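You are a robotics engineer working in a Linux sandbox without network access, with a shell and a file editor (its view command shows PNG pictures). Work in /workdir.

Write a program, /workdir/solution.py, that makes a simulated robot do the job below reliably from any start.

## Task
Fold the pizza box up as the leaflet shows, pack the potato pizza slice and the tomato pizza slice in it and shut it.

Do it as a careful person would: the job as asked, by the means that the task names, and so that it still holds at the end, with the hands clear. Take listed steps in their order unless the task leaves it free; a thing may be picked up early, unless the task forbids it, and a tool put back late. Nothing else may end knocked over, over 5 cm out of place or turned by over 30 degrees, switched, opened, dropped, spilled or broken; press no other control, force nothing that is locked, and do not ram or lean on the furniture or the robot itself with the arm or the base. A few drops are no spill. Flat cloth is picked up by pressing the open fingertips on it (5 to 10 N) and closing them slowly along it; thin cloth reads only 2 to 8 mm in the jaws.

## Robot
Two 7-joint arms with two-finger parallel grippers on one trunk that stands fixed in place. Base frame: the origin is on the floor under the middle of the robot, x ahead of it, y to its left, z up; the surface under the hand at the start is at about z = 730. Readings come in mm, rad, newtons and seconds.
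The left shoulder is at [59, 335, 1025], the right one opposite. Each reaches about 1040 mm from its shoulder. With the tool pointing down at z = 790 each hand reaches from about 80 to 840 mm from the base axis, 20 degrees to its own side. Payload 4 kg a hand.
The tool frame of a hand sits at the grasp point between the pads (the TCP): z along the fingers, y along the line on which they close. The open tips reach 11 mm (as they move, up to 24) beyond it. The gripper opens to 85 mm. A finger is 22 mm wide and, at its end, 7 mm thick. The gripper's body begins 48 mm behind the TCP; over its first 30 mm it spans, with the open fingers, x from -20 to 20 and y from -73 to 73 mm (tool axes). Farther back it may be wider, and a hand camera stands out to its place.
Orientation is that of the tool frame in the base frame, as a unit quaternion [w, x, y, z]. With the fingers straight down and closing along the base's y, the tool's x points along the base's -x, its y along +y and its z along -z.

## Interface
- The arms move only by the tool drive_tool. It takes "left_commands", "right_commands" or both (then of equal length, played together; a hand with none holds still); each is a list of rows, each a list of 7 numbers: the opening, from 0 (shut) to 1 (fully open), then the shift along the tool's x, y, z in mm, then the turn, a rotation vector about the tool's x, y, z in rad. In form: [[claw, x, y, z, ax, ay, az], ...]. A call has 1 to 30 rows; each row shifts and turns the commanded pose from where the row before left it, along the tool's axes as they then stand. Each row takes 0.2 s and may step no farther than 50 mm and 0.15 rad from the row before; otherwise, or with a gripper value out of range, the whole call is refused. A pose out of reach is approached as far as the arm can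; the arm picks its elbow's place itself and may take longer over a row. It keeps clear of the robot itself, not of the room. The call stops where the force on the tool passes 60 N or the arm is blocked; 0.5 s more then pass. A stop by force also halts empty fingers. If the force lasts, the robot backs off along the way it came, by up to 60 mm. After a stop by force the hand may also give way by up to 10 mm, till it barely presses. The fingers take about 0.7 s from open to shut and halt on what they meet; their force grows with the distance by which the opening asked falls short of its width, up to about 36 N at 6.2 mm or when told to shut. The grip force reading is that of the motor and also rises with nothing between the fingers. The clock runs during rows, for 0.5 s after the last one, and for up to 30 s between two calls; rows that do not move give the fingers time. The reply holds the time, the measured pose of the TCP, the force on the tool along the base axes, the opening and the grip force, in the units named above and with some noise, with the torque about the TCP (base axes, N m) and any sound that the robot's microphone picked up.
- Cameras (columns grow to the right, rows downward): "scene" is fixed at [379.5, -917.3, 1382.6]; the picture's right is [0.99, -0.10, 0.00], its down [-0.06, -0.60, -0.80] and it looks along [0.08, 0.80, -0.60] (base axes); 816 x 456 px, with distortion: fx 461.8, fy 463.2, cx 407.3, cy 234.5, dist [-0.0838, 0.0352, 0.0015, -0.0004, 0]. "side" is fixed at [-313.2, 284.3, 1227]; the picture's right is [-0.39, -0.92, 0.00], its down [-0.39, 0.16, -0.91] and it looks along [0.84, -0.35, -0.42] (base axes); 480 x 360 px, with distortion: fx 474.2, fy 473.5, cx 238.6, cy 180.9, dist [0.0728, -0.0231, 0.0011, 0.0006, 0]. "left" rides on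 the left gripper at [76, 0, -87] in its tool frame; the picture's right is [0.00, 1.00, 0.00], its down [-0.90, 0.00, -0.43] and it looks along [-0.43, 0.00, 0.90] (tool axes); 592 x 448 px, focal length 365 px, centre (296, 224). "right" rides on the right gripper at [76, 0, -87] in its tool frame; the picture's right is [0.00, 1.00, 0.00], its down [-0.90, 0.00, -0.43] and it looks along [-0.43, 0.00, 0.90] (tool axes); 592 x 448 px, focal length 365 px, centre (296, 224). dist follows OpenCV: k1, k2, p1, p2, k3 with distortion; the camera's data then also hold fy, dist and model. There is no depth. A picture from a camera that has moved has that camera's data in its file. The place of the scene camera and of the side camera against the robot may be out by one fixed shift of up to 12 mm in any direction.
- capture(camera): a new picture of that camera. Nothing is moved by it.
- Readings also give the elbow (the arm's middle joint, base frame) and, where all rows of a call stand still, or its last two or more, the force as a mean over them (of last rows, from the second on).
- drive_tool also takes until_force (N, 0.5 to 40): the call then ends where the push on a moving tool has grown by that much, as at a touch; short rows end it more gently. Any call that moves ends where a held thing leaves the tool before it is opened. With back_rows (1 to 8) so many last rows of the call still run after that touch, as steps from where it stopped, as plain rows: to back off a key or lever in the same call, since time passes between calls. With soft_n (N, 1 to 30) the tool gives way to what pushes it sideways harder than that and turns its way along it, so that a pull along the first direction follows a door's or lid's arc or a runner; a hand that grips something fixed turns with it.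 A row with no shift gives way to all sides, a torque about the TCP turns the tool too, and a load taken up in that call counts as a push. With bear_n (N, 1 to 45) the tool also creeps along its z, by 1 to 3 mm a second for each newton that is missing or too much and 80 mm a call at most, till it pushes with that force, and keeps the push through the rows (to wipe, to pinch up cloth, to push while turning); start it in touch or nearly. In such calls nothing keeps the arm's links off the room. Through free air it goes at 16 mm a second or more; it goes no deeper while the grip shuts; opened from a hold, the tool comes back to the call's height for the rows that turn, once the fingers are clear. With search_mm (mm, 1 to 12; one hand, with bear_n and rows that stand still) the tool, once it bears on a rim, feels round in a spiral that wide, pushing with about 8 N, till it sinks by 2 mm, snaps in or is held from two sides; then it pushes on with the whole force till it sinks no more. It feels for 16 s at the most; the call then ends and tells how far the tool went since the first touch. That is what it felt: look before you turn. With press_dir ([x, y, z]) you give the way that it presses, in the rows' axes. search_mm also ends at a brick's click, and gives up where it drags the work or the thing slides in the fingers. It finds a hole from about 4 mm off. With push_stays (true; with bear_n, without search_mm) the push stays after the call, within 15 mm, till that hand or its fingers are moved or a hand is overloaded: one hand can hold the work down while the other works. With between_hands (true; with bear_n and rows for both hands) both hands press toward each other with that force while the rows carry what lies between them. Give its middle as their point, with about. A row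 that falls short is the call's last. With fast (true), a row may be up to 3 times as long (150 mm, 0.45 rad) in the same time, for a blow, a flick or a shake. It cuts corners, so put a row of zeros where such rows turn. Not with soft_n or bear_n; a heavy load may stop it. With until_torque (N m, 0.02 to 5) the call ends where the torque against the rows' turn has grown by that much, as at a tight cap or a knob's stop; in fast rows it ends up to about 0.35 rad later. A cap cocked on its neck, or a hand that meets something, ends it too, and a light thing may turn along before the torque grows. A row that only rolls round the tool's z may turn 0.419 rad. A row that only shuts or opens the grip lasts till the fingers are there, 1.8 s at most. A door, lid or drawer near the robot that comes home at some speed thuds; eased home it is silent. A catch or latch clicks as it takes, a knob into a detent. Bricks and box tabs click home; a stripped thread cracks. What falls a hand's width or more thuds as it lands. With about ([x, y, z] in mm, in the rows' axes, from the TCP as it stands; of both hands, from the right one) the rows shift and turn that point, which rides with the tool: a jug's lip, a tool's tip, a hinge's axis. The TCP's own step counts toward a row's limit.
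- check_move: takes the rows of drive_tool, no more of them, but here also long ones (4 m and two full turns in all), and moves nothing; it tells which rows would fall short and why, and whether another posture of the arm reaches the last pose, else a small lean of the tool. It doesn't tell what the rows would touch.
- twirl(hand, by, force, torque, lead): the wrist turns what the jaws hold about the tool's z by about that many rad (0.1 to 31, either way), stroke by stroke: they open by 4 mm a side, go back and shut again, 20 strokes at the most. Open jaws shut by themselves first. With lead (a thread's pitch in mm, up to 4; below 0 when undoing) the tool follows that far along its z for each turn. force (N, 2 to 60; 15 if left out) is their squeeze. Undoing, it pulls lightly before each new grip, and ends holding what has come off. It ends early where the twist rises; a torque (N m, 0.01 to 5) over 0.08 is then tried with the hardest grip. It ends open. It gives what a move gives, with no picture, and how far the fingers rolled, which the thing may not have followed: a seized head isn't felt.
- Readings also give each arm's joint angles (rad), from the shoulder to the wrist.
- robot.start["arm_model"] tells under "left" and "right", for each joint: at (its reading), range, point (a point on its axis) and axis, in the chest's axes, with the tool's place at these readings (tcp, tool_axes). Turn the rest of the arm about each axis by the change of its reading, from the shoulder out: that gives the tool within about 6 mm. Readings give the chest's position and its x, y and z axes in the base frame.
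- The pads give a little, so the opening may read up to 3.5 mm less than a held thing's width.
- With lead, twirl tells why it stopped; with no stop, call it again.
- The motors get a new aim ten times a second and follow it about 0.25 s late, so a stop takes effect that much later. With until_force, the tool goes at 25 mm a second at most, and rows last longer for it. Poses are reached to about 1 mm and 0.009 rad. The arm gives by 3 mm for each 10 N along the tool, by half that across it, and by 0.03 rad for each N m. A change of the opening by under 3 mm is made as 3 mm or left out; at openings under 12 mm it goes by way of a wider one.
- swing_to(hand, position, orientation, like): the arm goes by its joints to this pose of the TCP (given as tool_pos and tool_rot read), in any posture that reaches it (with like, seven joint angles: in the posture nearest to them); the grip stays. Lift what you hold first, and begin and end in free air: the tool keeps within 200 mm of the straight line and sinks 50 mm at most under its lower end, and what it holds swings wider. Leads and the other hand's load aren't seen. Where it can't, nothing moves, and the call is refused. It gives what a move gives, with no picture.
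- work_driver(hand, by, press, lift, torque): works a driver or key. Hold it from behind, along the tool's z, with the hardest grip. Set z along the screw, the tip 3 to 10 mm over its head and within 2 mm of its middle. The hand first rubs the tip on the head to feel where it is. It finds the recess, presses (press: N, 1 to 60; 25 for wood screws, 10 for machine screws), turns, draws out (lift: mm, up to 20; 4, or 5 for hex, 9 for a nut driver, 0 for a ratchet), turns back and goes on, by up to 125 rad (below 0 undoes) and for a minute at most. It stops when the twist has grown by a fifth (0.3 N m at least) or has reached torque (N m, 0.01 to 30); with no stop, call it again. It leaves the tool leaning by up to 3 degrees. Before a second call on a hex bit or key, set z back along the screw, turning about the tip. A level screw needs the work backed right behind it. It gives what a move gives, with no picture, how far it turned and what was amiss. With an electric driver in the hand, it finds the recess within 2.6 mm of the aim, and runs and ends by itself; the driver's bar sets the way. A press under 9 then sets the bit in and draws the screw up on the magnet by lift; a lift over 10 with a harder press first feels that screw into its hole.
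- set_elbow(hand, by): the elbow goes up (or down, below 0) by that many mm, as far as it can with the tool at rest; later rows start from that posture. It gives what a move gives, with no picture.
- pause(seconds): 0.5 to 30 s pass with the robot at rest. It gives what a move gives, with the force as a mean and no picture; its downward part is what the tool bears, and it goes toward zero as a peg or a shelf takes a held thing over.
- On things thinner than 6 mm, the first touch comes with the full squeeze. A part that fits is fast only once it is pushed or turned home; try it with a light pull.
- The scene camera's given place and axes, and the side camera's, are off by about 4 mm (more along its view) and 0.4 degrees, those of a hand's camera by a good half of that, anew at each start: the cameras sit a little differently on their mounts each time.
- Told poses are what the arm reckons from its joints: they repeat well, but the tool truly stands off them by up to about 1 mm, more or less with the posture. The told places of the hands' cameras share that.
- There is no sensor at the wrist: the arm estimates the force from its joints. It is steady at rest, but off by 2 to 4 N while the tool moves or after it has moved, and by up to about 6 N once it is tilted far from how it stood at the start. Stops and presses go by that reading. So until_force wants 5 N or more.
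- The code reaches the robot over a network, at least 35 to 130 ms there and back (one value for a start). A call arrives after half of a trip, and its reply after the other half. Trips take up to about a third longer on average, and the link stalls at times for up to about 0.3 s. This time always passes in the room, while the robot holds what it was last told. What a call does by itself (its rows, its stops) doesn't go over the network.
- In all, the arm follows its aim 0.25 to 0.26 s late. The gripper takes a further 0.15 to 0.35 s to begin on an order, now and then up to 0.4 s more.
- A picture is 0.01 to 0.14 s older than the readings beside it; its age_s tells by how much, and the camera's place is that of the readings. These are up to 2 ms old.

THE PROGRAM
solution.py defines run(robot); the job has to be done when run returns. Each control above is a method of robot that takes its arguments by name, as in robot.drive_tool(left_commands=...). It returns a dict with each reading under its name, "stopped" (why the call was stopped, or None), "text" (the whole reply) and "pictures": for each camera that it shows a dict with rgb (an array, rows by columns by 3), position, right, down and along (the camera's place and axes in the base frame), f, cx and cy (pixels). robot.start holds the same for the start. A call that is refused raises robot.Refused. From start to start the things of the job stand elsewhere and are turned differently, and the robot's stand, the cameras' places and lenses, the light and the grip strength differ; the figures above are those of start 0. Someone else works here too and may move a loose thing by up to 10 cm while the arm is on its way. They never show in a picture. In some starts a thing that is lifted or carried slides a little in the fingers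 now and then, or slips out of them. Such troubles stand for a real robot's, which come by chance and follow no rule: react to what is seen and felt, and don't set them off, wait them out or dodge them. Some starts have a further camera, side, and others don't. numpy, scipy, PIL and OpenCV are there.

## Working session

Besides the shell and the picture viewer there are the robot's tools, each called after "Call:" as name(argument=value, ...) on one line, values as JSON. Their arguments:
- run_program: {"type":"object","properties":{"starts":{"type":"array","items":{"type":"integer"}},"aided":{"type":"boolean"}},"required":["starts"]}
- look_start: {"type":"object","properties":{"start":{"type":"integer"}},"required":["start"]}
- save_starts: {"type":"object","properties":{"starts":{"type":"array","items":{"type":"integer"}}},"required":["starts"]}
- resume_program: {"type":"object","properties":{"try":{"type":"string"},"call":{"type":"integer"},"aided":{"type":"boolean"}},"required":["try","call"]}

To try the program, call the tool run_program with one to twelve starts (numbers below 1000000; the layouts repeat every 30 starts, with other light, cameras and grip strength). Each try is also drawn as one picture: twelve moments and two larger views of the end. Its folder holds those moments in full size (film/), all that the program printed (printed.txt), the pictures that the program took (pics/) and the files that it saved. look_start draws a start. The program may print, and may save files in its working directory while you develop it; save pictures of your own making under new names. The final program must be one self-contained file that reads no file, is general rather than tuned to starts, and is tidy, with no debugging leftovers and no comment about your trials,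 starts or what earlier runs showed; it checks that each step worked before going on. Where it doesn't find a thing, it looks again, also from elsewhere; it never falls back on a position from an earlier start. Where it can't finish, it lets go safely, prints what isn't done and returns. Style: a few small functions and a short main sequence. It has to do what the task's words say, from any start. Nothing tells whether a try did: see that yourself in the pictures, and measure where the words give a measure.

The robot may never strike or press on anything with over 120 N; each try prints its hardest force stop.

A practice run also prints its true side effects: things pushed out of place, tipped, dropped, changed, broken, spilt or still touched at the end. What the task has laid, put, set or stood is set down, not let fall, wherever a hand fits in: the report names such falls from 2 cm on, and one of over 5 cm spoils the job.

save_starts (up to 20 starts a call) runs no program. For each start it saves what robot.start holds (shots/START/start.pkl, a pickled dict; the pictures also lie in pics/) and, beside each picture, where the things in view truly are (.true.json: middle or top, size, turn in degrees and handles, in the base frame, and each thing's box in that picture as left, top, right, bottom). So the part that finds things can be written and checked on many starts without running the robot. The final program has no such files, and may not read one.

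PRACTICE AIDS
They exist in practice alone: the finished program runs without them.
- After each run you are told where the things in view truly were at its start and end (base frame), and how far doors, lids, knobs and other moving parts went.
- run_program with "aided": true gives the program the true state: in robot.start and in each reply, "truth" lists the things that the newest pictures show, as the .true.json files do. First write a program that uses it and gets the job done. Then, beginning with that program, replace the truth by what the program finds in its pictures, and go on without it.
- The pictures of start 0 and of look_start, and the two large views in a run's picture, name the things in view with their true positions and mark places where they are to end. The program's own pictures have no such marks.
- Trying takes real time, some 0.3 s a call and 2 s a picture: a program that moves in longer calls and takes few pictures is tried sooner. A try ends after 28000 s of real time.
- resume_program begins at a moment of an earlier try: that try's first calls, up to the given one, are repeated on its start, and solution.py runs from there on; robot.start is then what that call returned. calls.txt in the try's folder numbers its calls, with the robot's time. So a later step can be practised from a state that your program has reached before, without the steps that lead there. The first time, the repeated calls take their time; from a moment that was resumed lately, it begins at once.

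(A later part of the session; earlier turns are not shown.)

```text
truly, parts that move: pizza box back wall turns from 90 (shut) to 0 (open) degrees: -0 at the start, -0 to 0.3 on the way, 0 at the end; pizza box left back ear turns from 90 (shut) to 0 (open) degrees: 0 at the start, -13.9 to 123.2 on the way, 69.5 at the end; pizza box left side turns from 90 (shut) to 0 (open) degrees: 0 at the start, 0 to 141.6 on the way, 73.2 at the end; pizza box right back ear turns from 90 (shut) to 0 (open) degrees: 0 at the start, -13.6 to 161.6 on the way, 87.4 at the end; pizza box lid turns from 90 (shut) to 0 (open) degrees: 0 at the start, -0.3 to 0 on the way, -0 at the end; pizza box left lid wing turns from 90 (shut) to 0 (open) degrees: 0 at the start, 0 to 0.2 on the way, 0.1 at the end; pizza box right side turns from 90 (shut) to 0 (open) degrees: 0 at the start, 0 to 141.4 on the way, 72.9 at the end; pizza box front wall turns from 90 (shut) to 0 (open) degrees: -0 at the start, -0.2 to 90.8 on the way, 52 at the end
Stopped: the front wall is not locked. Not done: fold the tray, fold the lid, pack the potato slice, pack the tomato slice, shut the box.

start 141: the program ran to its end; ended at 732 s after 347 calls; force stops 0; side effects: none; picture: runs/090_start141/film.png
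truly, at the start (base frame, mm): pizza box middle [520.0, -71.0, 731.0], turned 154.0 degrees; potato pizza slice middle [639.0, 263.0, 754.0], turned -162.0 degrees; pizza box inside top [519.0, -73.0, 733.0], turned 154.0 degrees; tomato pizza slice middle [553.0, 238.0, 754.0], turned -167.0 degrees; small serving board middle [596.0, 251.0, 736.0], turned -164.0 degrees; pizza box back wall middle [469.0, -176.0, 731.0], turned to -0.0 degrees (shut 90.0, open 0.0); pizza box left back ear middle [569.0, -225.0, 731.0], turned to 0.0 degrees (shut 90.0, open 0.0); pizza box left side middle [620.0, -120.0, 731.0], turned to 0.0 degrees (shut 90.0, open 0.0); pizza box right back ear middle [369.0, -127.0, 731.0], turned to 0.0 degrees (shut 90.0, open 0.0); pizza box right side middle [420.0, -22.0, 731.0], turned to 0.0 degrees (shut 90.0, open 0.0); pizza box lid middle [420.0, -276.0, 731.0], turned to 0.0 degrees (shut 90.0, open 0.0); pizza box inner wall middle [596.0, 84.0, 731.0], turned to 0.0 degrees (shut 90.0, open 0.0); pizza box left lid wing middle [510.0, -324.0, 731.0], turned to 0.0 degrees (shut 90.0, open 0.0); pizza box right front ear middle [472.0, 83.0, 731.0], turned to -0.0 degrees (shut 90.0, open 0.0); pizza box front wall middle [571.0, 34.0, 731.0], turned to -0.0 degrees (shut 90.0, open 0.0); pizza box wall top middle [584.0, 59.0, 731.0], turned to -0.0 degrees (shut 90.0, open 0.0)
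truly, at the end (base frame, mm): pizza box middle [445.0, -165.0, 731.0], turned 177.0 degrees; potato pizza slice middle [407.0, -168.0, 745.0], turned 177.0 degrees; pizza box inside top [445.0, -167.0, 733.0], turned 177.0 degrees; tomato pizza slice middle [478.0, -172.0, 745.0], turned 177.0 degrees; pizza box wall top middle [450.0, -77.0, 782.0], turned to 80.2 degrees (shut 90.0, open 0.0); pizza box inner wall middle [450.0, -80.0, 758.0], turned to 100.0 degrees (shut 90.0, open 0.0); pizza box front wall middle [451.0, -74.0, 757.0], turned to 89.6 degrees (shut 90.0, open 0.0); pizza box lid flap middle [450.0, -85.0, 756.0], turned to 84.4 degrees (shut 90.0, open 0.0); pizza box right front ear middle [393.0, -74.0, 757.0], turned to 89.6 degrees (shut 90.0, open 0.0); pizza box left front ear middle [508.0, -80.0, 757.0], turned to 89.6 degrees (shut 90.0, open 0.0); pizza box lid middle [445.0, -172.0, 779.0], turned to 94.1 degrees (shut 90.0, open 0.0); pizza box right lid wing middle [362.0, -165.0, 759.0], turned to 87.9 degrees (shut 90.0, open 0.0); pizza box left lid wing middle [528.0, -174.0, 759.0], turned to 87.9 degrees (shut 90.0, open 0.0); pizza box right side middle [359.0, -160.0, 757.0], turned to 89.5 degrees (shut 90.0, open 0.0); pizza box left side middle [532.0, -170.0, 757.0], turned to 89.5 degrees (shut 90.0, open 0.0); pizza box back wall middle [440.0, -258.0, 757.0], turned to 87.6 degrees (shut 90.0, open 0.0)
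truly, parts that move: pizza box back wall turns from 90 (shut) to 0 (open) degrees: -0 at the start, -1.5 to 90.5 on the way, 87.6 at the end; pizza box left back ear turns from 90 (shut) to 0 (open) degrees: 0 at the start, -14.9 to 161 on the way, 89.6 at the end; pizza box left side turns from 90 (shut) to 0 (open) degrees: 0 at the start, 0 to 142 on the way, 89.5 at the end; pizza box right back ear turns from 90 (shut) to 0 (open) degrees: 0 at the start, -11 to 165 on the way, 89.6 at the end; pizza box right side turns from 90 (shut) to 0 (open) degrees: 0 at the start, 0 to 140.2 on the way, 89.5 at the end; pizza box lid turns from 90 (shut) to 0 (open) degrees: 0 at the start, -0.2 to 94.1 on the way, 94.1 at the end; pizza box inner wall turns from 90 (shut) to 0 (open) degrees: 0 at the start, 0 to 150.1 on the way, 100 at the end; pizza box left lid wing turns from 90 (shut) to 0 (open) degrees: 0 at the start, 0 to 142.9 on the way, 87.9 at the end

start 142: the program ran to its end; ended at 612 s after 297 calls; force stops 0; side effects: none; picture: runs/090_start142/film.png
truly, at the start (base frame, mm): pizza box middle [500.0, -177.0, 731.0], turned 171.0 degrees; potato pizza slice middle [652.0, 134.0, 754.0], turned -168.0 degrees; pizza box inside top [500.0, -179.0, 733.0], turned 171.0 degrees; tomato pizza slice middle [563.0, 118.0, 754.0], turned -173.0 degrees; small serving board middle [608.0, 126.0, 736.0], turned -170.0 degrees; pizza box back wall middle [482.0, -292.0, 731.0], turned to -0.0 degrees (shut 90.0, open 0.0); pizza box right back ear middle [372.0, -275.0, 731.0], turned to 0.0 degrees (shut 90.0, open 0.0); pizza box left back ear middle [592.0, -309.0, 731.0], turned to 0.0 degrees (shut 90.0, open 0.0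); pizza box right side middle [390.0, -160.0, 731.0], turned to 0.0 degrees (shut 90.0, open 0.0); pizza box inner wall middle [527.0, -6.0, 731.0], turned to 0.0 degrees (shut 90.0, open 0.0); pizza box left side middle [610.0, -194.0, 731.0], turned to 0.0 degrees (shut 90.0, open 0.0); pizza box lid middle [464.0, -403.0, 731.0], turned to 0.0 degrees (shut 90.0, open 0.0); pizza box wall top middle [523.0, -34.0, 731.0], turned to -0.0 degrees (shut 90.0, open 0.0); pizza box right lid wing middle [364.0, -390.0, 731.0], turned to 0.0 degrees (shut 90.0, open 0.0); pizza box left lid wing middle [564.0, -422.0, 731.0], turned to 0.0 degrees (shut 90.0, open 0.0); pizza box front wall middle [518.0, -62.0, 731.0], turned to -0.0 degrees (shut 90.0, open 0.0)
truly, at the end (base frame, mm): pizza box middle [446.0, -175.0, 731.0], turned 177.0 degrees; potato pizza slice middle [410.0, -179.0, 745.0], turned 176.0 degrees; pizza box inside top [446.0, -177.0, 733.0], turned 177.0 degrees; tomato pizza slice middle [480.0, -180.0, 745.0], turned 177.0 degrees; pizza box wall top middle [451.0, -87.0, 782.0], turned to 84.7 degrees (shut 90.0, open 0.0); pizza box inner wall middle [450.0, -91.0, 757.0], turned to 94.6 degrees (shut 90.0, open 0.0); pizza box front wall middle [451.0, -84.0, 757.0], turned to 89.5 degrees (shut 90.0, open 0.0); pizza box lid flap middle [450.0, -95.0, 754.0], turned to 85.1 degrees (shut 90.0, open 0.0); pizza box left front ear middle [508.0, -90.0, 757.0], turned to 89.6 degrees (shut 90.0, open 0.0); pizza box right front ear middle [393.0, -84.0, 757.0], turned to 89.6 degrees (shut 90.0, open 0.0); pizza box lid middle [446.0, -182.0, 778.0], turned to 94.5 degrees (shut 90.0, open 0.0); pizza box left lid wing middle [528.0, -184.0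, 759.0], turned to 87.9 degrees (shut 90.0, open 0.0); pizza box right lid wing middle [363.0, -175.0, 759.0], turned to 87.9 degrees (shut 90.0, open 0.0); pizza box left side middle [532.0, -180.0, 757.0], turned to 89.6 degrees (shut 90.0, open 0.0); pizza box right side middle [359.0, -171.0, 757.0], turned to 89.6 degrees (shut 90.0, open 0.0); pizza box back wall middle [441.0, -268.0, 757.0], turned to 87.7 degrees (shut 90.0, open 0.0)
truly, parts that move: pizza box back wall turns from 90 (shut) to 0 (open) degrees: -0 at the start, -1.7 to 90.5 on the way, 87.7 at the end; pizza box right back ear turns from 90 (shut) to 0 (open) degrees: 0 at the start, -14.4 to 164.3 on the way, 89.8 at the end; pizza box left back ear turns from 90 (shut) to 0 (open) degrees: 0 at the start, -16.8 to 161.4 on the way, 89.8 at the end; pizza box right side turns from 90 (shut) to 0 (open) degrees: 0 at the start, 0 to 141.8 on the way, 89.6 at the end; pizza box inner wall turns from 90 (shut) to 0 (open) degrees: 0 at the start, 0 to 149.8 on the way, 94.6 at the end; pizza box left side turns from 90 (shut) to 0 (open) degrees: 0 at the start, 0 to 142.7 on the way, 89.6 at the end; pizza box lid turns from 90 (shut) to 0 (open) degrees: 0 at the start, -0.1 to 94.5 on the way, 94.5 at the end; pizza box wall top turns from 90 (shut) to 0 (open) degrees: -0 at the start, -0.8 to 88.5 on the way, 84.7 at the end

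start 143: the program ran to its end; ended at 605 s after 289 calls; force stops 0; side effects: none; picture: runs/090_start143/film.png
truly, at the start (base frame, mm): pizza box middle [390.0, -239.0, 731.0], turned 168.0 degrees; potato pizza slice middle [486.0, 115.0, 754.0], turned -135.0 degrees; pizza box inside top [389.0, -241.0, 733.0], turned 168.0 degrees; tomato pizza slice middle [420.0, 54.0, 754.0], turned -140.0 degrees; pizza box left back ear middle [474.0, -376.0, 731.0], turned to 0.0 degrees (shut 90.0, open 0.0); pizza box left side middle [499.0, -263.0, 731.0], turned to 0.0 degrees (shut 90.0, open 0.0); small serving board middle [453.0, 84.0, 736.0], turned -137.0 degrees; pizza box leaflet middle [714.0, -202.0, 863.0], turned -97.0 degrees; pizza box back wall middle [365.0, -353.0, 731.0], turned to -0.0 degrees (shut 90.0, open 0.0); pizza box left lid wing middle [440.0, -487.0, 731.0], turned to 0.0 degrees (shut 90.0, open 0.0); pizza box left front ear middle [524.0, -148.0, 731.0], turned to -0.0 degrees (shut 90.0, open 0.0); pizza box lid middle [341.0, -462.0, 731.0], turned to 0.0 degrees (shut 90.0, open 0.0); pizza box inner wall middle [426.0, -70.0, 731.0], turned to 0.0 degrees (shut 90.0, open 0.0); pizza box front wall middle [414.0, -125.0, 731.0], turned to -0.0 degrees (shut 90.0, open 0.0); pizza box wall top middle [420.0, -97.0, 731.0], turned to -0.0 degrees (shut 90.0, open 0.0); pizza box right back ear middle [256.0, -329.0, 731.0], turned to 0.0 degrees (shut 90.0, open 0.0)
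truly, at the end (base frame, mm): pizza box middle [407.0, -267.0, 731.0], turned 174.0 degrees; potato pizza slice middle [370.0, -266.0, 745.0], turned -7.0 degrees; pizza box inside top [407.0, -268.0, 733.0], turned 174.0 degrees; tomato pizza slice middle [441.0, -272.0, 745.0], turned -7.0 degrees; pizza box wall top middle [417.0, -179.0, 782.0], turned to 87.1 degrees (shut 90.0, open 0.0); pizza box front wall middle [417.0, -175.0, 757.0], turned to 89.4 degrees (shut 90.0, open 0.0); pizza box inner wall middle [417.0, -182.0, 757.0], turned to 92.1 degrees (shut 90.0, open 0.0); pizza box lid flap middle [416.0, -187.0, 755.0], turned to 85.4 degrees (shut 90.0, open 0.0); pizza box left front ear middle [474.0, -185.0, 757.0], turned to 89.6 degrees (shut 90.0, open 0.0); pizza box right front ear middle [360.0, -172.0, 757.0], turned to 89.6 degrees (shut 90.0, open 0.0); pizza box lid middle [406.0, -274.0, 779.0], turned to 94.3 degrees (shut 90.0, open 0.0); pizza box left lid wing middle [489.0, -280.0, 759.0], turned to 87.9 degrees (shut 90.0, open 0.0); pizza box right lid wing middle [324.0, -262.0, 759.0], turned to 87.9 degrees (shut 90.0, open 0.0); pizza box left side middle [493.0, -276.0, 757.0], turned to 89.6 degrees (shut 90.0, open 0.0); pizza box right side middle [321.0, -257.0, 757.0], turned to 89.6 degrees (shut 90.0, open 0.0); pizza box back wall middle [397.0, -359.0, 757.0], turned to 87.6 degrees (shut 90.0, open 0.0)
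truly, parts that move: pizza box left back ear turns from 90 (shut) to 0 (open) degrees: 0 at the start, -16.3 to 161.5 on the way, 89.6 at the end; pizza box left side turns from 90 (shut) to 0 (open) degrees: 0 at the start, 0 to 142.5 on the way, 89.6 at the end; pizza box back wall turns from 90 (shut) to 0 (open) degrees: -0 at the start, -1 to 90.6 on the way, 87.6 at the end; pizza box left lid wing turns from 90 (shut) to 0 (open) degrees: 0 at the start, 0 to 145.3 on the way, 87.9 at the end; pizza box left front ear turns from 90 (shut) to 0 (open) degrees: -0 at the start, -16.3 to 162.9 on the way, 89.6 at the end; pizza box lid turns from 90 (shut) to 0 (open) degrees: 0 at the start, -0.1 to 94.3 on the way, 94.3 at the end; pizza box inner wall turns from 90 (shut) to 0 (open) degrees: 0 at the start, 0 to 150.2 on the way, 92.1 at the end; pizza box front wall turns from 90 (shut) to 0 (open) degrees: -0 at the start, -0.3 to 90.7 on the way, 89.4 at the end

start 144: the program ran to its end; ended at 634 s after 301 calls; force stops 0; side effects: none; picture: runs/090_start144/film.png
truly, at the start (base frame, mm): pizza box middle [539.0, -120.0, 731.0], turned -178.0 degrees; potato pizza slice middle [428.0, 242.0, 754.0], turned -3.0 degrees; pizza box inside top [539.0, -121.0, 733.0], turned -178.0 degrees; tomato pizza slice middle [518.0, 233.0, 754.0], turned -8.0 degrees; small serving board middle [473.0, 237.0, 736.0], turned -5.0 degrees; pizza box back wall middle [543.0, -236.0, 731.0], turned to -0.0 degrees (shut 90.0, open 0.0); pizza box right back ear middle [431.0, -239.0, 731.0], turned to 0.0 degrees (shut 90.0, open 0.0); pizza box right side middle [427.0, -123.0, 731.0], turned to 0.0 degrees (shut 90.0, open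 0.0); pizza box inner wall middle [534.0, 53.0, 731.0], turned to 0.0 degrees (shut 90.0, open 0.0); pizza box lid middle [546.0, -348.0, 731.0], turned to 0.0 degrees (shut 90.0, open 0.0); pizza box left back ear middle [654.0, -232.0, 731.0], turned to 0.0 degrees (shut 90.0, open 0.0); pizza box wall top middle [534.0, 25.0, 731.0], turned to -0.0 degrees (shut 90.0, open 0.0); pizza box right lid wing middle [445.0, -354.0, 731.0], turned to 0.0 degrees (shut 90.0, open 0.0); pizza box left side middle [651.0, -116.0, 731.0], turned to 0.0 degrees (shut 90.0, open 0.0); pizza box front wall middle [535.0, -3.0, 731.0], turned to -0.0 degrees (shut 90.0, open 0.0); pizza box left lid wing middle [648.0, -348.0, 731.0], turned to 0.0 degrees (shut 90.0, open 0.0)
truly, at the end (base frame, mm): pizza box middle [442.0, -171.0, 731.0], turned 178.0 degrees; potato pizza slice middle [405.0, -173.0, 745.0], turned -2.0 degrees; pizza box inside top [442.0, -173.0, 733.0], turned 178.0 degrees; tomato pizza slice middle [476.0, -177.0, 745.0], turned -1.0 degrees; pizza box wall top middle [445.0, -82.0, 782.0], turned to 81.4 degrees (shut 90.0, open 0.0); pizza box inner wall middle [444.0, -86.0, 758.0], turned to 97.7 degrees (shut 90.0, open 0.0); pizza box front wall middle [445.0, -79.0, 757.0], turned to 89.5 degrees (shut 90.0, open 0.0); pizza box lid flap middle [444.0, -91.0, 754.0], turned to 85.2 degrees (shut 90.0, open 0.0); pizza box right front ear middle [387.0, -81.0, 757.0], turned to 89.6 degrees (shut 90.0, open 0.0); pizza box left front ear middle [502.0, -84.0, 757.0], turned to 89.6 degrees (shut 90.0, open 0.0); pizza box lid middle [442.0, -178.0, 778.0], turned to 94.6 degrees (shut 90.0, open 0.0); pizza box right lid wing middle [359.0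, -173.0, 759.0], turned to 87.9 degrees (shut 90.0, open 0.0); pizza box left lid wing middle [525.0, -178.0, 759.0], turned to 87.9 degrees (shut 90.0, open 0.0); pizza box right side middle [355.0, -168.0, 757.0], turned to 89.6 degrees (shut 90.0, open 0.0); pizza box left side middle [529.0, -173.0, 757.0], turned to 89.6 degrees (shut 90.0, open 0.0); pizza box back wall middle [439.0, -263.0, 757.0], turned to 87.6 degrees (shut 90.0, open 0.0)
truly, parts that move: pizza box back wall turns from 90 (shut) to 0 (open) degrees: -0 at the start, -1.5 to 90.5 on the way, 87.6 at the end; pizza box right back ear turns from 90 (shut) to 0 (open) degrees: 0 at the start, -12.6 to 161.5 on the way, 89.5 at the end; pizza box right side turns from 90 (shut) to 0 (open) degrees: 0 at the start, 0 to 140.9 on the way, 89.6 at the end; pizza box inner wall turns from 90 (shut) to 0 (open) degrees: 0 at the start, 0 to 150.1 on the way, 97.7 at the end; pizza box lid turns from 90 (shut) to 0 (open) degrees: 0 at the start, -0.7 to 94.6 on the way, 94.6 at the end; pizza box left back ear turns from 90 (shut) to 0 (open) degrees: 0 at the start, -15.5 to 161.6 on the way, 89.5 at the end; pizza box wall top turns from 90 (shut) to 0 (open) degrees: -0 at the start, -1.1 to 83.7 on the way, 81.4 at the end; pizza box right lid wing turns from 90 (shut) to 0 (open) degrees: 0 at the start, -0.1 to 145.5 on the way, 87.9 at the end

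start 145: the program ran to its end; ended at 630 s after 297 calls; force stops 0; side effects: none; picture: runs/090_start145/film.png
truly, at the start (base frame, mm): pizza box middle [414.0, -196.0, 731.0], turned 170.0 degrees; potato pizza slice middle [382.0, 163.0, 754.0], turned 102.0 degrees; pizza box inside top [414.0, -197.0, 733.0], turned 170.0 degrees; tomato pizza slice middle [367.0, 251.0, 754.0], turned 97.0 degrees; pizza box left side middle [525.0, -215.0, 731.0], turned to 0.0 degrees (shut 90.0, open 0.0); small serving board middle [375.0, 207.0, 736.0], turned 100.0 degrees; pizza box left back ear middle [505.0, -329.0, 731.0], turned to 0.0 degrees (shut 90.0, open 0.0); pizza box back wall middle [395.0, -311.0, 731.0], turned to -0.0 degrees (shut 90.0, open 0.0); pizza box leaflet middle [701.0, -183.0, 863.0], turned -91.0 degrees; pizza box left front ear middle [544.0, -99.0, 731.0], turned to -0.0 degrees (shut 90.0, open 0.0); pizza box front wall middle [434.0, -81.0, 731.0], turned to -0.0 degrees (shut 90.0, open 0.0); pizza box left lid wing middle [475.0, -441.0, 731.0], turned to 0.0 degrees (shut 90.0, open 0.0); pizza box right side middle [304.0, -177.0, 731.0], turned to 0.0 degrees (shut 90.0, open 0.0); pizza box wall top middle [439.0, -53.0, 731.0], turned to -0.0 degrees (shut 90.0, open 0.0); pizza box lid middle [376.0, -421.0, 731.0], turned to 0.0 degrees (shut 90.0, open 0.0); pizza box right back ear middle [285.0, -292.0, 731.0], turned to 0.0 degrees (shut 90.0, open 0.0)
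truly, at the end (base frame, mm): pizza box middle [441.0, -213.0, 731.0], turned 173.0 degrees; potato pizza slice middle [404.0, -210.0, 745.0], turned 172.0 degrees; pizza box inside top [441.0, -214.0, 733.0], turned 173.0 degrees; tomato pizza slice middle [474.0, -221.0, 745.0], turned 172.0 degrees; pizza box wall top middle [452.0, -125.0, 782.0], turned to 86.5 degrees (shut 90.0, open 0.0); pizza box front wall middle [453.0, -122.0, 757.0], turned to 89.4 degrees (shut 90.0, open 0.0); pizza box inner wall middle [452.0, -129.0, 757.0], turned to 92.8 degrees (shut 90.0, open 0.0); pizza box lid flap middle [451.0, -133.0, 754.0], turned to 85.1 degrees (shut 90.0, open 0.0); pizza box left front ear middle [509.0, -132.0, 757.0], turned to 89.6 degrees (shut 90.0, open 0.0); pizza box right front ear middle [395.0, -118.0, 757.0], turned to 89.6 degrees (shut 90.0, open 0.0); pizza box lid middle [440.0, -220.0, 778.0], turned to 94.5 degrees (shut 90.0, open 0.0); pizza box left lid wing middle [523.0, -228.0, 759.0], turned to 87.9 degrees (shut 90.0, open 0.0); pizza box right lid wing middle [358.0, -207.0, 759.0], turned to 87.9 degrees (shut 90.0, open 0.0); pizza box left side middle [527.0, -224.0, 757.0], turned to 89.6 degrees (shut 90.0, open 0.0); pizza box right side middle [355.0, -202.0, 757.0], turned to 89.6 degrees (shut 90.0, open 0.0); pizza box back wall middle [429.0, -305.0, 757.0], turned to 87.7 degrees (shut 90.0, open 0.0)
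truly, parts that move: pizza box left side turns from 90 (shut) to 0 (open) degrees: 0 at the start, 0 to 142.4 on the way, 89.6 at the end; pizza box left back ear turns from 90 (shut) to 0 (open) degrees: 0 at the start, -16.2 to 162.2 on the way, 89.8 at the end; pizza box back wall turns from 90 (shut) to 0 (open) degrees: -0 at the start, -1.8 to 90.5 on the way, 87.7 at the end; pizza box left front ear turns from 90 (shut) to 0 (open) degrees: -0 at the start, -16.2 to 160.3 on the way, 89.6 at the end; pizza box front wall turns from 90 (shut) to 0 (open) degrees: -0 at the start, -0.2 to 90.6 on the way, 89.4 at the end; pizza box left lid wing turns from 90 (shut) to 0 (open) degrees: 0 at the start, -0.1 to 147.1 on the way, 87.9 at the end; pizza box right side turns from 90 (shut) to 0 (open) degrees: 0 at the start, 0 to 142.2 on the way, 89.6 at the end; pizza box wall top turns from 90 (shut) to 0 (open) degrees: -0 at the start, -0.9 to 90.6 on the way, 86.5 at the end

start 146: the program ran to its end; ended at 613 s after 295 calls; force stops 0; side effects: none; picture: runs/090_start146/film.png
truly, at the start (base frame, mm): pizza box middle [391.0, -158.0, 731.0], turned -180.0 degrees; potato pizza slice middle [302.0, 172.0, 754.0], turned -23.0 degrees; pizza box inside top [391.0, -159.0, 733.0], turned -180.0 degrees; tomato pizza slice middle [384.0, 134.0, 754.0], turned -28.0 degrees; pizza box left front ear middle [501.0, -39.0, 731.0], turned to -0.0 degrees (shut 90.0, open 0.0); pizza box inner wall middle [389.0, 15.0, 731.0], turned to 0.0 degrees (shut 90.0, open 0.0); small serving board middle [343.0, 153.0, 736.0], turned -25.0 degrees; pizza box wall top middle [389.0, -13.0, 731.0], turned to -0.0 degrees (shut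 90.0, open 0.0); pizza box front wall middle [390.0, -41.0, 731.0], turned to -0.0 degrees (shut 90.0, open 0.0); pizza box leaflet middle [689.0, -130.0, 863.0], turned -101.0 degrees; pizza box left back ear middle [503.0, -273.0, 731.0], turned to 0.0 degrees (shut 90.0, open 0.0); pizza box back wall middle [392.0, -274.0, 731.0], turned to -0.0 degrees (shut 90.0, open 0.0); pizza box left side middle [502.0, -157.0, 731.0], turned to 0.0 degrees (shut 90.0, open 0.0); pizza box left lid wing middle [494.0, -388.0, 731.0], turned to 0.0 degrees (shut 90.0, open 0.0); pizza box lid middle [392.0, -386.0, 731.0], turned to 0.0 degrees (shut 90.0, open 0.0); pizza box right front ear middle [278.0, -41.0, 731.0], turned to -0.0 degrees (shut 90.0, open 0.0)
truly, at the end (base frame, mm): pizza box middle [381.0, -295.0, 731.0], turned 175.0 degrees; potato pizza slice middle [346.0, -296.0, 745.0], turned -5.0 degrees; pizza box inside top [381.0, -297.0, 733.0], turned 175.0 degrees; tomato pizza slice middle [416.0, -304.0, 745.0], turned -5.0 degrees; pizza box wall top middle [389.0, -207.0, 782.0], turned to 86.3 degrees (shut 90.0, open 0.0); pizza box front wall middle [389.0, -204.0, 757.0], turned to 89.4 degrees (shut 90.0, open 0.0); pizza box inner wall middle [388.0, -211.0, 757.0], turned to 93.0 degrees (shut 90.0, open 0.0); pizza box lid flap middle [388.0, -215.0, 754.0], turned to 85.1 degrees (shut 90.0, open 0.0); pizza box left front ear middle [446.0, -212.0, 757.0], turned to 89.6 degrees (shut 90.0, open 0.0); pizza box right front ear middle [331.0, -202.0, 757.0], turned to 89.6 degrees (shut 90.0, open 0.0); pizza box lid middle [380.0, -302.0, 778.0], turned to 94.6 degrees (shut 90.0, open 0.0); pizza box left lid wing middle [463.0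, -307.0, 759.0], turned to 87.9 degrees (shut 90.0, open 0.0); pizza box right lid wing middle [298.0, -293.0, 759.0], turned to 87.9 degrees (shut 90.0, open 0.0); pizza box left side middle [467.0, -302.0, 757.0], turned to 89.6 degrees (shut 90.0, open 0.0); pizza box right side middle [295.0, -288.0, 757.0], turned to 89.6 degrees (shut 90.0, open 0.0); pizza box back wall middle [373.0, -387.0, 757.0], turned to 87.6 degrees (shut 90.0, open 0.0)
truly, parts that move: pizza box left front ear turns from 90 (shut) to 0 (open) degrees: -0 at the start, -17.8 to 161.7 on the way, 89.6 at the end; pizza box inner wall turns from 90 (shut) to 0 (open) degrees: 0 at the start, 0 to 150.6 on the way, 93 at the end; pizza box wall top turns from 90 (shut) to 0 (open) degrees: -0 at the start, -1.5 to 90.2 on the way, 86.3 at the end; pizza box front wall turns from 90 (shut) to 0 (open) degrees: -0 at the start, -0.4 to 91.1 on the way, 89.4 at the end; pizza box left back ear turns from 90 (shut) to 0 (open) degrees: 0 at the start, -17.8 to 162.6 on the way, 89.6 at the end; pizza box back wall turns from 90 (shut) to 0 (open) degrees: -0 at the start, -1.3 to 90.6 on the way, 87.6 at the end; pizza box left side turns from 90 (shut) to 0 (open) degrees: 0 at the start, 0 to 143.1 on the way, 89.6 at the end; pizza box left lid wing turns from 90 (shut) to 0 (open) degrees: 0 at the start, -0.1 to 146.9 on the way, 87.9 at the end

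start 147: the program ran to its end; ended at 644 s after 298 calls; force stops 0; side effects: none; picture: runs/090_start147/film.png
truly, at the start (base frame, mm): pizza box middle [451.0, -241.0, 731.0], turned 160.0 degrees; potato pizza slice middle [384.0, 127.0, 754.0], turned -29.0 degrees; pizza box inside top [451.0, -243.0, 733.0], turned 160.0 degrees; tomato pizza slice middle [461.0, 81.0, 754.0], turned -34.0 degrees; pizza box back wall middle [411.0, -351.0, 731.0], turned to -0.0 degrees (shut 90.0, open 0.0); small serving board middle [422.0, 104.0, 736.0], turned -31.0 degrees; pizza box left back ear middle [516.0, -389.0, 731.0], turned to 0.0 degrees (shut 90.0, open 0.0); pizza box left side middle [556.0, -279.0, 731.0], turned to 0.0 degrees (shut 90.0, open 0.0); pizza box right back ear middle [307.0, -312.0, 731.0], turned to 0.0 degrees (shut 90.0, open 0.0); pizza box right side middle [346.0, -203.0, 731.0], turned to 0.0 degrees (shut 90.0, open 0.0); pizza box lid middle [373.0, -456.0, 731.0], turned to 0.0 degrees (shut 90.0, open 0.0); pizza box left lid wing middle [467.0, -494.0, 731.0], turned to 0.0 degrees (shut 90.0, open 0.0); pizza box inner wall middle [510.0, -78.0, 731.0], turned to 0.0 degrees (shut 90.0, open 0.0); pizza box front wall middle [491.0, -131.0, 731.0], turned to -0.0 degrees (shut 90.0, open 0.0); pizza box right lid wing middle [277.0, -424.0, 731.0], turned to 0.0 degrees (shut 90.0, open 0.0); pizza box right front ear middle [387.0, -93.0, 731.0], turned to -0.0 degrees (shut 90.0, open 0.0)
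truly, at the end (base frame, mm): pizza box middle [425.0, -250.0, 731.0], turned 173.0 degrees; potato pizza slice middle [388.0, -250.0, 745.0], turned -7.0 degrees; pizza box inside top [425.0, -252.0, 733.0], turned 173.0 degrees; tomato pizza slice middle [458.0, -255.0, 745.0], turned -6.0 degrees; pizza box wall top middle [436.0, -163.0, 782.0], turned to 86.4 degrees (shut 90.0, open 0.0); pizza box front wall middle [436.0, -159.0, 757.0], turned to 89.5 degrees (shut 90.0, open 0.0); pizza box inner wall middle [435.0, -166.0, 757.0], turned to 93.2 degrees (shut 90.0, open 0.0); pizza box lid flap middle [435.0, -171.0, 755.0], turned to 84.9 degrees (shut 90.0, open 0.0); pizza box right front ear middle [379.0, -156.0, 757.0], turned to 89.6 degrees (shut 90.0, open 0.0); pizza box left front ear middle [493.0, -170.0, 757.0], turned to 89.6 degrees (shut 90.0, open 0.0); pizza box lid middle [424.0, -257.0, 779.0], turned to 94.3 degrees (shut 90.0, open 0.0); pizza box right lid wing middle [343.0, -245.0, 759.0], turned to 87.9 degrees (shut 90.0, open 0.0); pizza box left lid wing middle [507.0, -265.0, 759.0], turned to 87.9 degrees (shut 90.0, open 0.0); pizza box right side middle [339.0, -240.0, 757.0], turned to 89.6 degrees (shut 90.0, open 0.0); pizza box left side middle [511.0, -261.0, 757.0], turned to 89.6 degrees (shut 90.0, open 0.0); pizza box back wall middle [414.0, -342.0, 757.0], turned to 87.6 degrees (shut 90.0, open 0.0)
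truly, parts that move: pizza box back wall turns from 90 (shut) to 0 (open) degrees: -0 at the start, -1.5 to 90.6 on the way, 87.6 at the end; pizza box left back ear turns from 90 (shut) to 0 (open) degrees: 0 at the start, -17.9 to 164.9 on the way, 89.6 at the end; pizza box left side turns from 90 (shut) to 0 (open) degrees: 0 at the start, 0 to 143.2 on the way, 89.6 at the end; pizza box right back ear turns from 90 (shut) to 0 (open) degrees: 0 at the start, -16.3 to 163.7 on the way, 89.6 at the end; pizza box right side turns from 90 (shut) to 0 (open) degrees: 0 at the start, 0 to 142.4 on the way, 89.6 at the end; pizza box lid turns from 90 (shut) to 0 (open) degrees: 0 at the start, -0.1 to 94.3 on the way, 94.3 at the end; pizza box left lid wing turns from 90 (shut) to 0 (open) degrees: 0 at the start, 0 to 144.7 on the way, 87.9 at the end; pizza box inner wall turns from 90 (shut) to 0 (open) degrees: 0 at the start, 0 to 151.3 on the way, 93.2 at the end

start 148: the program ran to its end; ended at 659 s after 317 calls; force stops 0; side effects: none; picture: runs/090_start148/film.png
truly, at the start (base frame, mm): pizza box middle [377.0, -30.0, 731.0], turned -159.0 degrees; potato pizza slice middle [472.0, 300.0, 754.0], turned -164.0 degrees; pizza box inside top [378.0, -32.0, 733.0], turned -159.0 degrees; tomato pizza slice middle [385.0, 278.0, 754.0], turned -169.0 degrees; small serving board middle [429.0, 289.0, 736.0], turned -166.0 degrees; pizza box back wall middle [419.0, -140.0, 731.0], turned to -0.0 degrees (shut 90.0, open 0.0); pizza box right side middle [273.0, -70.0, 731.0], turned to 0.0 degrees (shut 90.0, open 0.0); pizza box left side middle [482.0, 9.0, 731.0], turned to 0.0 degrees (shut 90.0, open 0.0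); pizza box front wall middle [336.0, 79.0, 731.0], turned to -0.0 degrees (shut 90.0, open 0.0); pizza box right back ear middle [314.0, -179.0, 731.0], turned to 0.0 degrees (shut 90.0, open 0.0); pizza box left back ear middle [523.0, -100.0, 731.0], turned to 0.0 degrees (shut 90.0, open 0.0); pizza box wall top middle [326.0, 105.0, 731.0], turned to -0.0 degrees (shut 90.0, open 0.0); pizza box right front ear middle [232.0, 40.0, 731.0], turned to -0.0 degrees (shut 90.0, open 0.0); pizza box left front ear middle [440.0, 119.0, 731.0], turned to -0.0 degrees (shut 90.0, open 0.0); pizza box inner wall middle [316.0, 132.0, 731.0], turned to 0.0 degrees (shut 90.0, open 0.0); pizza box lid middle [458.0, -244.0, 731.0], turned to 0.0 degrees (shut 90.0, open 0.0)
truly, at the end (base frame, mm): pizza box middle [433.0, -213.0, 731.0], turned 175.0 degrees; potato pizza slice middle [395.0, -212.0, 745.0], turned 174.0 degrees; pizza box inside top [433.0, -215.0, 733.0], turned 175.0 degrees; tomato pizza slice middle [466.0, -219.0, 745.0], turned 175.0 degrees; pizza box wall top middle [440.0, -125.0, 782.0], turned to 81.9 degrees (shut 90.0, open 0.0); pizza box inner wall middle [440.0, -128.0, 758.0], turned to 98.2 degrees (shut 90.0, open 0.0); pizza box front wall middle [441.0, -122.0, 757.0], turned to 89.5 degrees (shut 90.0, open 0.0); pizza box lid flap middle [440.0, -133.0, 754.0], turned to 84.1 degrees (shut 90.0, open 0.0); pizza box right front ear middle [383.0, -120.0, 757.0], turned to 89.6 degrees (shut 90.0, open 0.0); pizza box left front ear middle [498.0, -130.0, 757.0], turned to 89.6 degrees (shut 90.0, open 0.0); pizza box lid middle [432.0, -220.0, 778.0], turned to 94.6 degrees (shut 90.0, open 0.0); pizza box right lid wing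 middle [350.0, -210.0, 759.0], turned to 87.9 degrees (shut 90.0, open 0.0); pizza box left lid wing middle [515.0, -225.0, 759.0], turned to 87.9 degrees (shut 90.0, open 0.0); pizza box right side middle [346.0, -205.0, 757.0], turned to 89.6 degrees (shut 90.0, open 0.0); pizza box left side middle [519.0, -221.0, 757.0], turned to 89.6 degrees (shut 90.0, open 0.0); pizza box back wall middle [425.0, -305.0, 757.0], turned to 87.6 degrees (shut 90.0, open 0.0)
truly, parts that move: pizza box back wall turns from 90 (shut) to 0 (open) degrees: -0 at the start, -1.8 to 90.6 on the way, 87.6 at the end; pizza box right side turns from 90 (shut) to 0 (open) degrees: 0 at the start, 0 to 141.7 on the way, 89.6 at the end; pizza box left side turns from 90 (shut) to 0 (open) degrees: 0 at the start, 0 to 142 on the way, 89.6 at the end; pizza box front wall turns from 90 (shut) to 0 (open) degrees: -0 at the start, -0.2 to 90.7 on the way, 89.5 at the end; pizza box right back ear turns from 90 (shut) to 0 (open) degrees: 0 at the start, -14.2 to 163.9 on the way, 89.7 at the end; pizza box left back ear turns from 90 (shut) to 0 (open) degrees: 0 at the start, -14.8 to 161.4 on the way, 89.7 at the end; pizza box wall top turns from 90 (shut) to 0 (open) degrees: -0 at the start, -1.2 to 84.7 on the way, 81.9 at the end; pizza box right front ear turns from 90 (shut) to 0 (open) degrees: -0 at the start, -14.2 to 160.7 on the way, 89.6 at the end

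start 149: the program ran to its end; ended at 631 s after 304 calls; force stops 0; side effects: none; picture: runs/090_start149/film.png
truly, at the start (base frame, mm): pizza box middle [442.0, -124.0, 731.0], turned 149.0 degrees; potato pizza slice middle [528.0, 131.0, 754.0], turned 49.0 degrees; pizza box inside top [441.0, -126.0, 733.0], turned 149.0 degrees; tomato pizza slice middle [590.0, 197.0, 754.0], turned 44.0 degrees; small serving board middle [559.0, 164.0, 736.0], turned 47.0 degrees; pizza box inner wall middle [531.0, 24.0, 731.0], turned to -0.0 degrees (shut 90.0, open 0.0); pizza box wall top middle [516.0, 0.0, 731.0], turned to -0.0 degrees (shut 90.0, open 0.0); pizza box right front ear middle [406.0, 34.0, 731.0], turned to -0.0 degrees (shut 90.0, open 0.0); pizza box front wall middle [502.0, -24.0, 731.0], turned to -0.0 degrees (shut 90.0, open 0.0); pizza box left back ear middle [478.0, -281.0, 731.0], turned to 0.0 degrees (shut 90.0, open 0.0); pizza box left side middle [538.0, -181.0, 731.0], turned to 0.0 degrees (shut 90.0, open 0.0); pizza box back wall middle [382.0, -224.0, 731.0], turned to -0.0 degrees (shut 90.0, open 0.0); pizza box leaflet middle [745.0, -238.0, 863.0], turned -85.0 degrees; pizza box left lid wing middle [410.0, -375.0, 731.0], turned to 0.0 degrees (shut 90.0, open 0.0); pizza box left front ear middle [598.0, -81.0, 731.0], turned to -0.0 degrees (shut 90.0, open 0.0); pizza box lid middle [325.0, -320.0, 731.0], turned to -0.0 degrees (shut 90.0, open 0.0)
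truly, at the end (base frame, mm): pizza box middle [450.0, -172.0, 731.0], turned 175.0 degrees; potato pizza slice middle [415.0, -172.0, 745.0], turned 175.0 degrees; pizza box inside top [450.0, -174.0, 733.0], turned 175.0 degrees; tomato pizza slice middle [485.0, -178.0, 745.0], turned 175.0 degrees; pizza box wall top middle [457.0, -84.0, 782.0], turned to 83.2 degrees (shut 90.0, open 0.0); pizza box inner wall middle [457.0, -88.0, 758.0], turned to 95.9 degrees (shut 90.0, open 0.0); pizza box front wall middle [458.0, -81.0, 757.0], turned to 89.5 degrees (shut 90.0, open 0.0); pizza box lid flap middle [457.0, -92.0, 754.0], turned to 85.2 degrees (shut 90.0, open 0.0); pizza box left front ear middle [515.0, -89.0, 757.0], turned to 89.6 degrees (shut 90.0, open 0.0); pizza box right front ear middle [400.0, -79.0, 757.0], turned to 89.6 degrees (shut 90.0, open 0.0); pizza box lid middle [449.0, -179.0, 778.0], turned to 94.6 degrees (shut 90.0, open 0.0); pizza box left lid wing middle [532.0, -184.0, 759.0], turned to 87.9 degrees (shut 90.0, open 0.0); pizza box left side middle [536.0, -179.0, 757.0], turned to 89.6 degrees (shut 90.0, open 0.0); pizza box right lid wing middle [367.0, -170.0, 759.0], turned to 87.9 degrees (shut 90.0, open 0.0); pizza box right side middle [364.0, -165.0, 757.0], turned to 89.6 degrees (shut 90.0, open 0.0); pizza box back wall middle [442.0, -264.0, 757.0], turned to 87.6 degrees (shut 90.0, open 0.0)
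truly, parts that move: pizza box inner wall turns from 90 (shut) to 0 (open) degrees: -0 at the start, -0 to 152 on the way, 95.9 at the end; pizza box wall top turns from 90 (shut) to 0 (open) degrees: -0 at the start, -1.4 to 86 on the way, 83.2 at the end; pizza box right front ear turns from 90 (shut) to 0 (open) degrees: -0 at the start, -16.3 to 160 on the way, 89.6 at the end; pizza box front wall turns from 90 (shut) to 0 (open) degrees: -0 at the start, -0.2 to 90.6 on the way, 89.5 at the end; pizza box left back ear turns from 90 (shut) to 0 (open) degrees: 0 at the start, -18 to 162.8 on the way, 89.7 at the end; pizza box left side turns from 90 (shut) to 0 (open) degrees: 0 at the start, 0 to 143.2 on the way, 89.6 at the end; pizza box back wall turns from 90 (shut) to 0 (open) degrees: -0 at the start, -1.8 to 90.5 on the way, 87.6 at the end; pizza box left lid wing turns from 90 (shut) to 0 (open) degrees: 0 at the start, 0 to 146.8 on the way, 87.9 at the end
```

```bash
cd /workdir && cmp solution.py final_v3.py; ls runs/090_start140 runs/090_start140/pics | head -30; cut -c1-150 runs/090_start140/calls.txt | sed -n '1,12p;100,215p' | awk 'NR<=12 || NR%1==0' | head -70
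```

```text
runs/090_start140:
calls.txt
film
film.png
pics
printed.txt
solution.py

runs/090_start140/pics:
000_left.json
000_left.png
000_right.json
000_right.png
000_scene.json
000_scene.png
000_side.json
000_side.png
006_left.json
006_left.png
007_right.json
007_right.png
009_left.json
009_left.png
010_right.json
010_right.png
013_left.json
013_left.png
014_right.json
014_right.png
016_left.json
1 1.3 s drive_tool
2 3.3 s swing_to
3 6.2 s swing_to
4 7.0 s drive_tool
5 7.1 s capture
6 7.2 s capture
7 10.2 s drive_tool
8 10.3 s capture
9 10.4 s capture
10 13.5 s drive_tool
11 13.6 s capture
12 13.7 s capture
100 185.4 s drive_tool
101 187.8 s drive_tool
102 190.0 s drive_tool
103 195.8 s drive_tool
104 198.1 s drive_tool
105 200.3 s drive_tool
106 200.4 s capture
107 200.5 s capture
108 203.6 s drive_tool
109 204.8 s drive_tool
110 206.8 s drive_tool
111 208.7 s drive_tool
112 214.5 s drive_tool
113 216.9 s drive_tool
114 219.0 s drive_tool
115 224.8 s drive_tool
116 227.2 s drive_tool
117 229.6 s drive_tool
118 229.6 s capture
119 229.8 s capture
120 232.4 s drive_tool
121 235.2 s drive_tool
122 236.2 s drive_tool
123 238.2 s drive_tool
124 239.7 s drive_tool
125 242.1 s drive_tool
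126 243.1 s drive_tool
127 247.3 s drive_tool
128 249.4 s drive_tool
129 250.6 s drive_tool
130 252.4 s drive_tool
131 253.5 s drive_tool
132 255.5 s drive_tool
133 256.4 s drive_tool
134 260.6 s drive_tool
135 262.6 s drive_tool
136 264.9 s drive_tool
137 265.0 s capture
138 265.1 s capture
139 272.6 s drive_tool
140 275.9 s drive_tool
141 277.6 s drive_tool
142 278.8 s drive_tool
143 280.8 s drive_tool
144 281.8 s drive_tool
145 282.9 s drive_tool
146 285.7 s drive_tool
147 289.1 s drive_tool
148 290.9 s drive_tool
149 292.5 s drive_tool
150 294.7 s drive_tool
151 296.6 s drive_tool
152 299.8 s drive_tool
153 304.0 s drive_tool
154 306.7 s drive_tool
155 313.3 s drive_tool
156 315.1 s drive_tool
157 315.2 s capture
```

View /workdir/runs/090_start140/film.png

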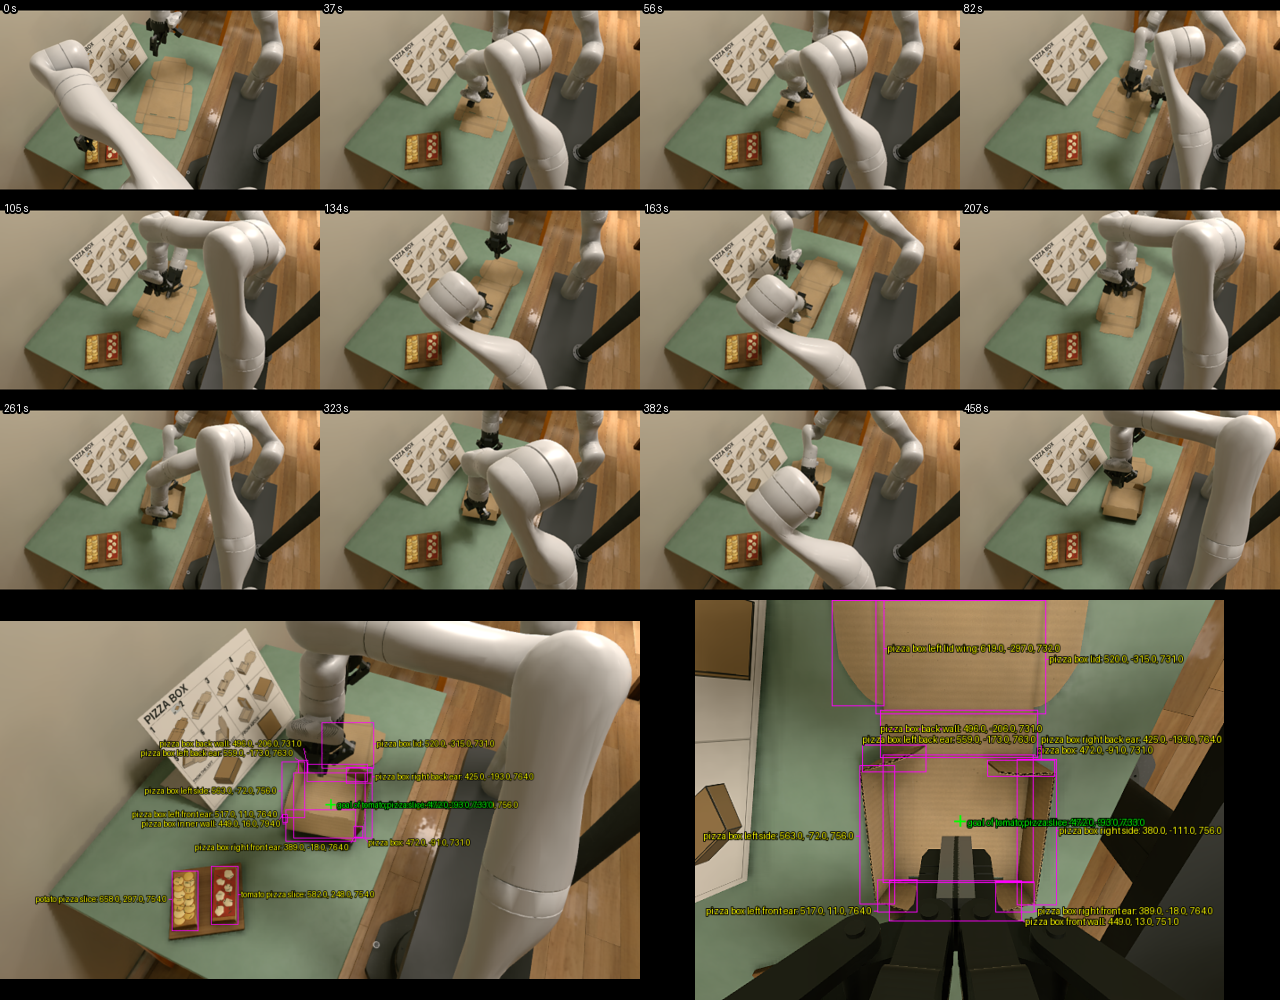

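```bash
cd /workdir && ./build
```

```text
1398 core.py
```

Call:
run_program(starts=[140], aided=true)

```text
start 140: the program ran to its end; ended at 661 s after 321 calls; force stops 0; side effects: none; picture: runs/091_start140/film.png
truly, at the start (base frame, mm): pizza box middle [463.0, -88.0, 731.0], turned -167.0 degrees; potato pizza slice middle [658.0, 297.0, 754.0], turned -146.0 degrees; pizza box inside top [463.0, -90.0, 733.0], turned -167.0 degrees; tomato pizza slice middle [582.0, 248.0, 754.0], turned -151.0 degrees; small serving board middle [620.0, 272.0, 736.0], turned -148.0 degrees; pizza box back wall middle [489.0, -202.0, 731.0], turned to -0.0 degrees (shut 90.0, open 0.0); pizza box left back ear middle [598.0, -177.0, 731.0], turned to 0.0 degrees (shut 90.0, open 0.0); pizza box left side middle [572.0, -64.0, 731.0], turned to 0.0 degrees (shut 90.0, open 0.0); pizza box right back ear middle [380.0, -226.0, 731.0], turned to 0.0 degrees (shut 90.0, open 0.0); pizza box lid middle [514.0, -311.0, 731.0], turned to 0.0 degrees (shut 90.0, open 0.0); pizza box left lid wing middle [613.0, -292.0, 731.0], turned to 0.0 degrees (shut 90.0, open 0.0); pizza box right side middle [354.0, -113.0, 731.0], turned to 0.0 degrees (shut 90.0, open 0.0); pizza box leaflet middle [813.0, -159.0, 863.0], turned -95.0 degrees; pizza box front wall middle [437.0, 26.0, 731.0], turned to -0.0 degrees (shut 90.0, open 0.0); pizza box left front ear middle [546.0, 51.0, 731.0], turned to -0.0 degrees (shut 90.0, open 0.0); pizza box right lid wing middle [415.0, -337.0, 731.0], turned to 0.0 degrees (shut 90.0, open 0.0)
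truly, at the end (base frame, mm): pizza box middle [437.0, -171.0, 731.0], turned 179.0 degrees; potato pizza slice middle [402.0, -171.0, 745.0], turned -1.0 degrees; pizza box inside top [437.0, -172.0, 733.0], turned 179.0 degrees; tomato pizza slice middle [472.0, -175.0, 745.0], turned 180.0 degrees; pizza box wall top middle [438.0, -82.0, 782.0], turned to 84.0 degrees (shut 90.0, open 0.0); pizza box inner wall middle [438.0, -85.0, 758.0], turned to 96.4 degrees (shut 90.0, open 0.0); pizza box front wall middle [438.0, -79.0, 757.0], turned to 89.5 degrees (shut 90.0, open 0.0); pizza box lid flap middle [438.0, -90.0, 754.0], turned to 83.8 degrees (shut 90.0, open 0.0); pizza box left front ear middle [495.0, -83.0, 757.0], turned to 89.6 degrees (shut 90.0, open 0.0); pizza box right front ear middle [380.0, -82.0, 757.0], turned to 89.6 degrees (shut 90.0, open 0.0); pizza box lid middle [437.0, -178.0, 778.0], turned to 94.5 degrees (shut 90.0, open 0.0); pizza box left lid wing middle [519.0, -176.0, 759.0], turned to 87.9 degrees (shut 90.0, open 0.0); pizza box right lid wing middle [354.0, -174.0, 759.0], turned to 87.9 degrees (shut 90.0, open 0.0); pizza box left side middle [523.0, -172.0, 757.0], turned to 89.6 degrees (shut 90.0, open 0.0); pizza box right side middle [350.0, -170.0, 757.0], turned to 89.6 degrees (shut 90.0, open 0.0); pizza box back wall middle [435.0, -263.0, 757.0], turned to 87.7 degrees (shut 90.0, open 0.0)
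truly, parts that move: pizza box back wall turns from 90 (shut) to 0 (open) degrees: -0 at the start, -1.5 to 90.5 on the way, 87.7 at the end; pizza box left back ear turns from 90 (shut) to 0 (open) degrees: 0 at the start, -12.3 to 164.6 on the way, 89.4 at the end; pizza box left side turns from 90 (shut) to 0 (open) degrees: 0 at the start, 0 to 140.9 on the way, 89.6 at the end; pizza box right back ear turns from 90 (shut) to 0 (open) degrees: 0 at the start, -13.5 to 161.7 on the way, 89.4 at the end; pizza box lid turns from 90 (shut) to 0 (open) degrees: 0 at the start, -0.2 to 94.5 on the way, 94.5 at the end; pizza box left lid wing turns from 90 (shut) to 0 (open) degrees: 0 at the start, 0 to 146.1 on the way, 87.9 at the end; pizza box right side turns from 90 (shut) to 0 (open) degrees: 0 at the start, 0 to 141.3 on the way, 89.6 at the end; pizza box front wall turns from 90 (shut) to 0 (open) degrees: -0 at the start, -0.2 to 90.7 on the way, 89.5 at the end
```

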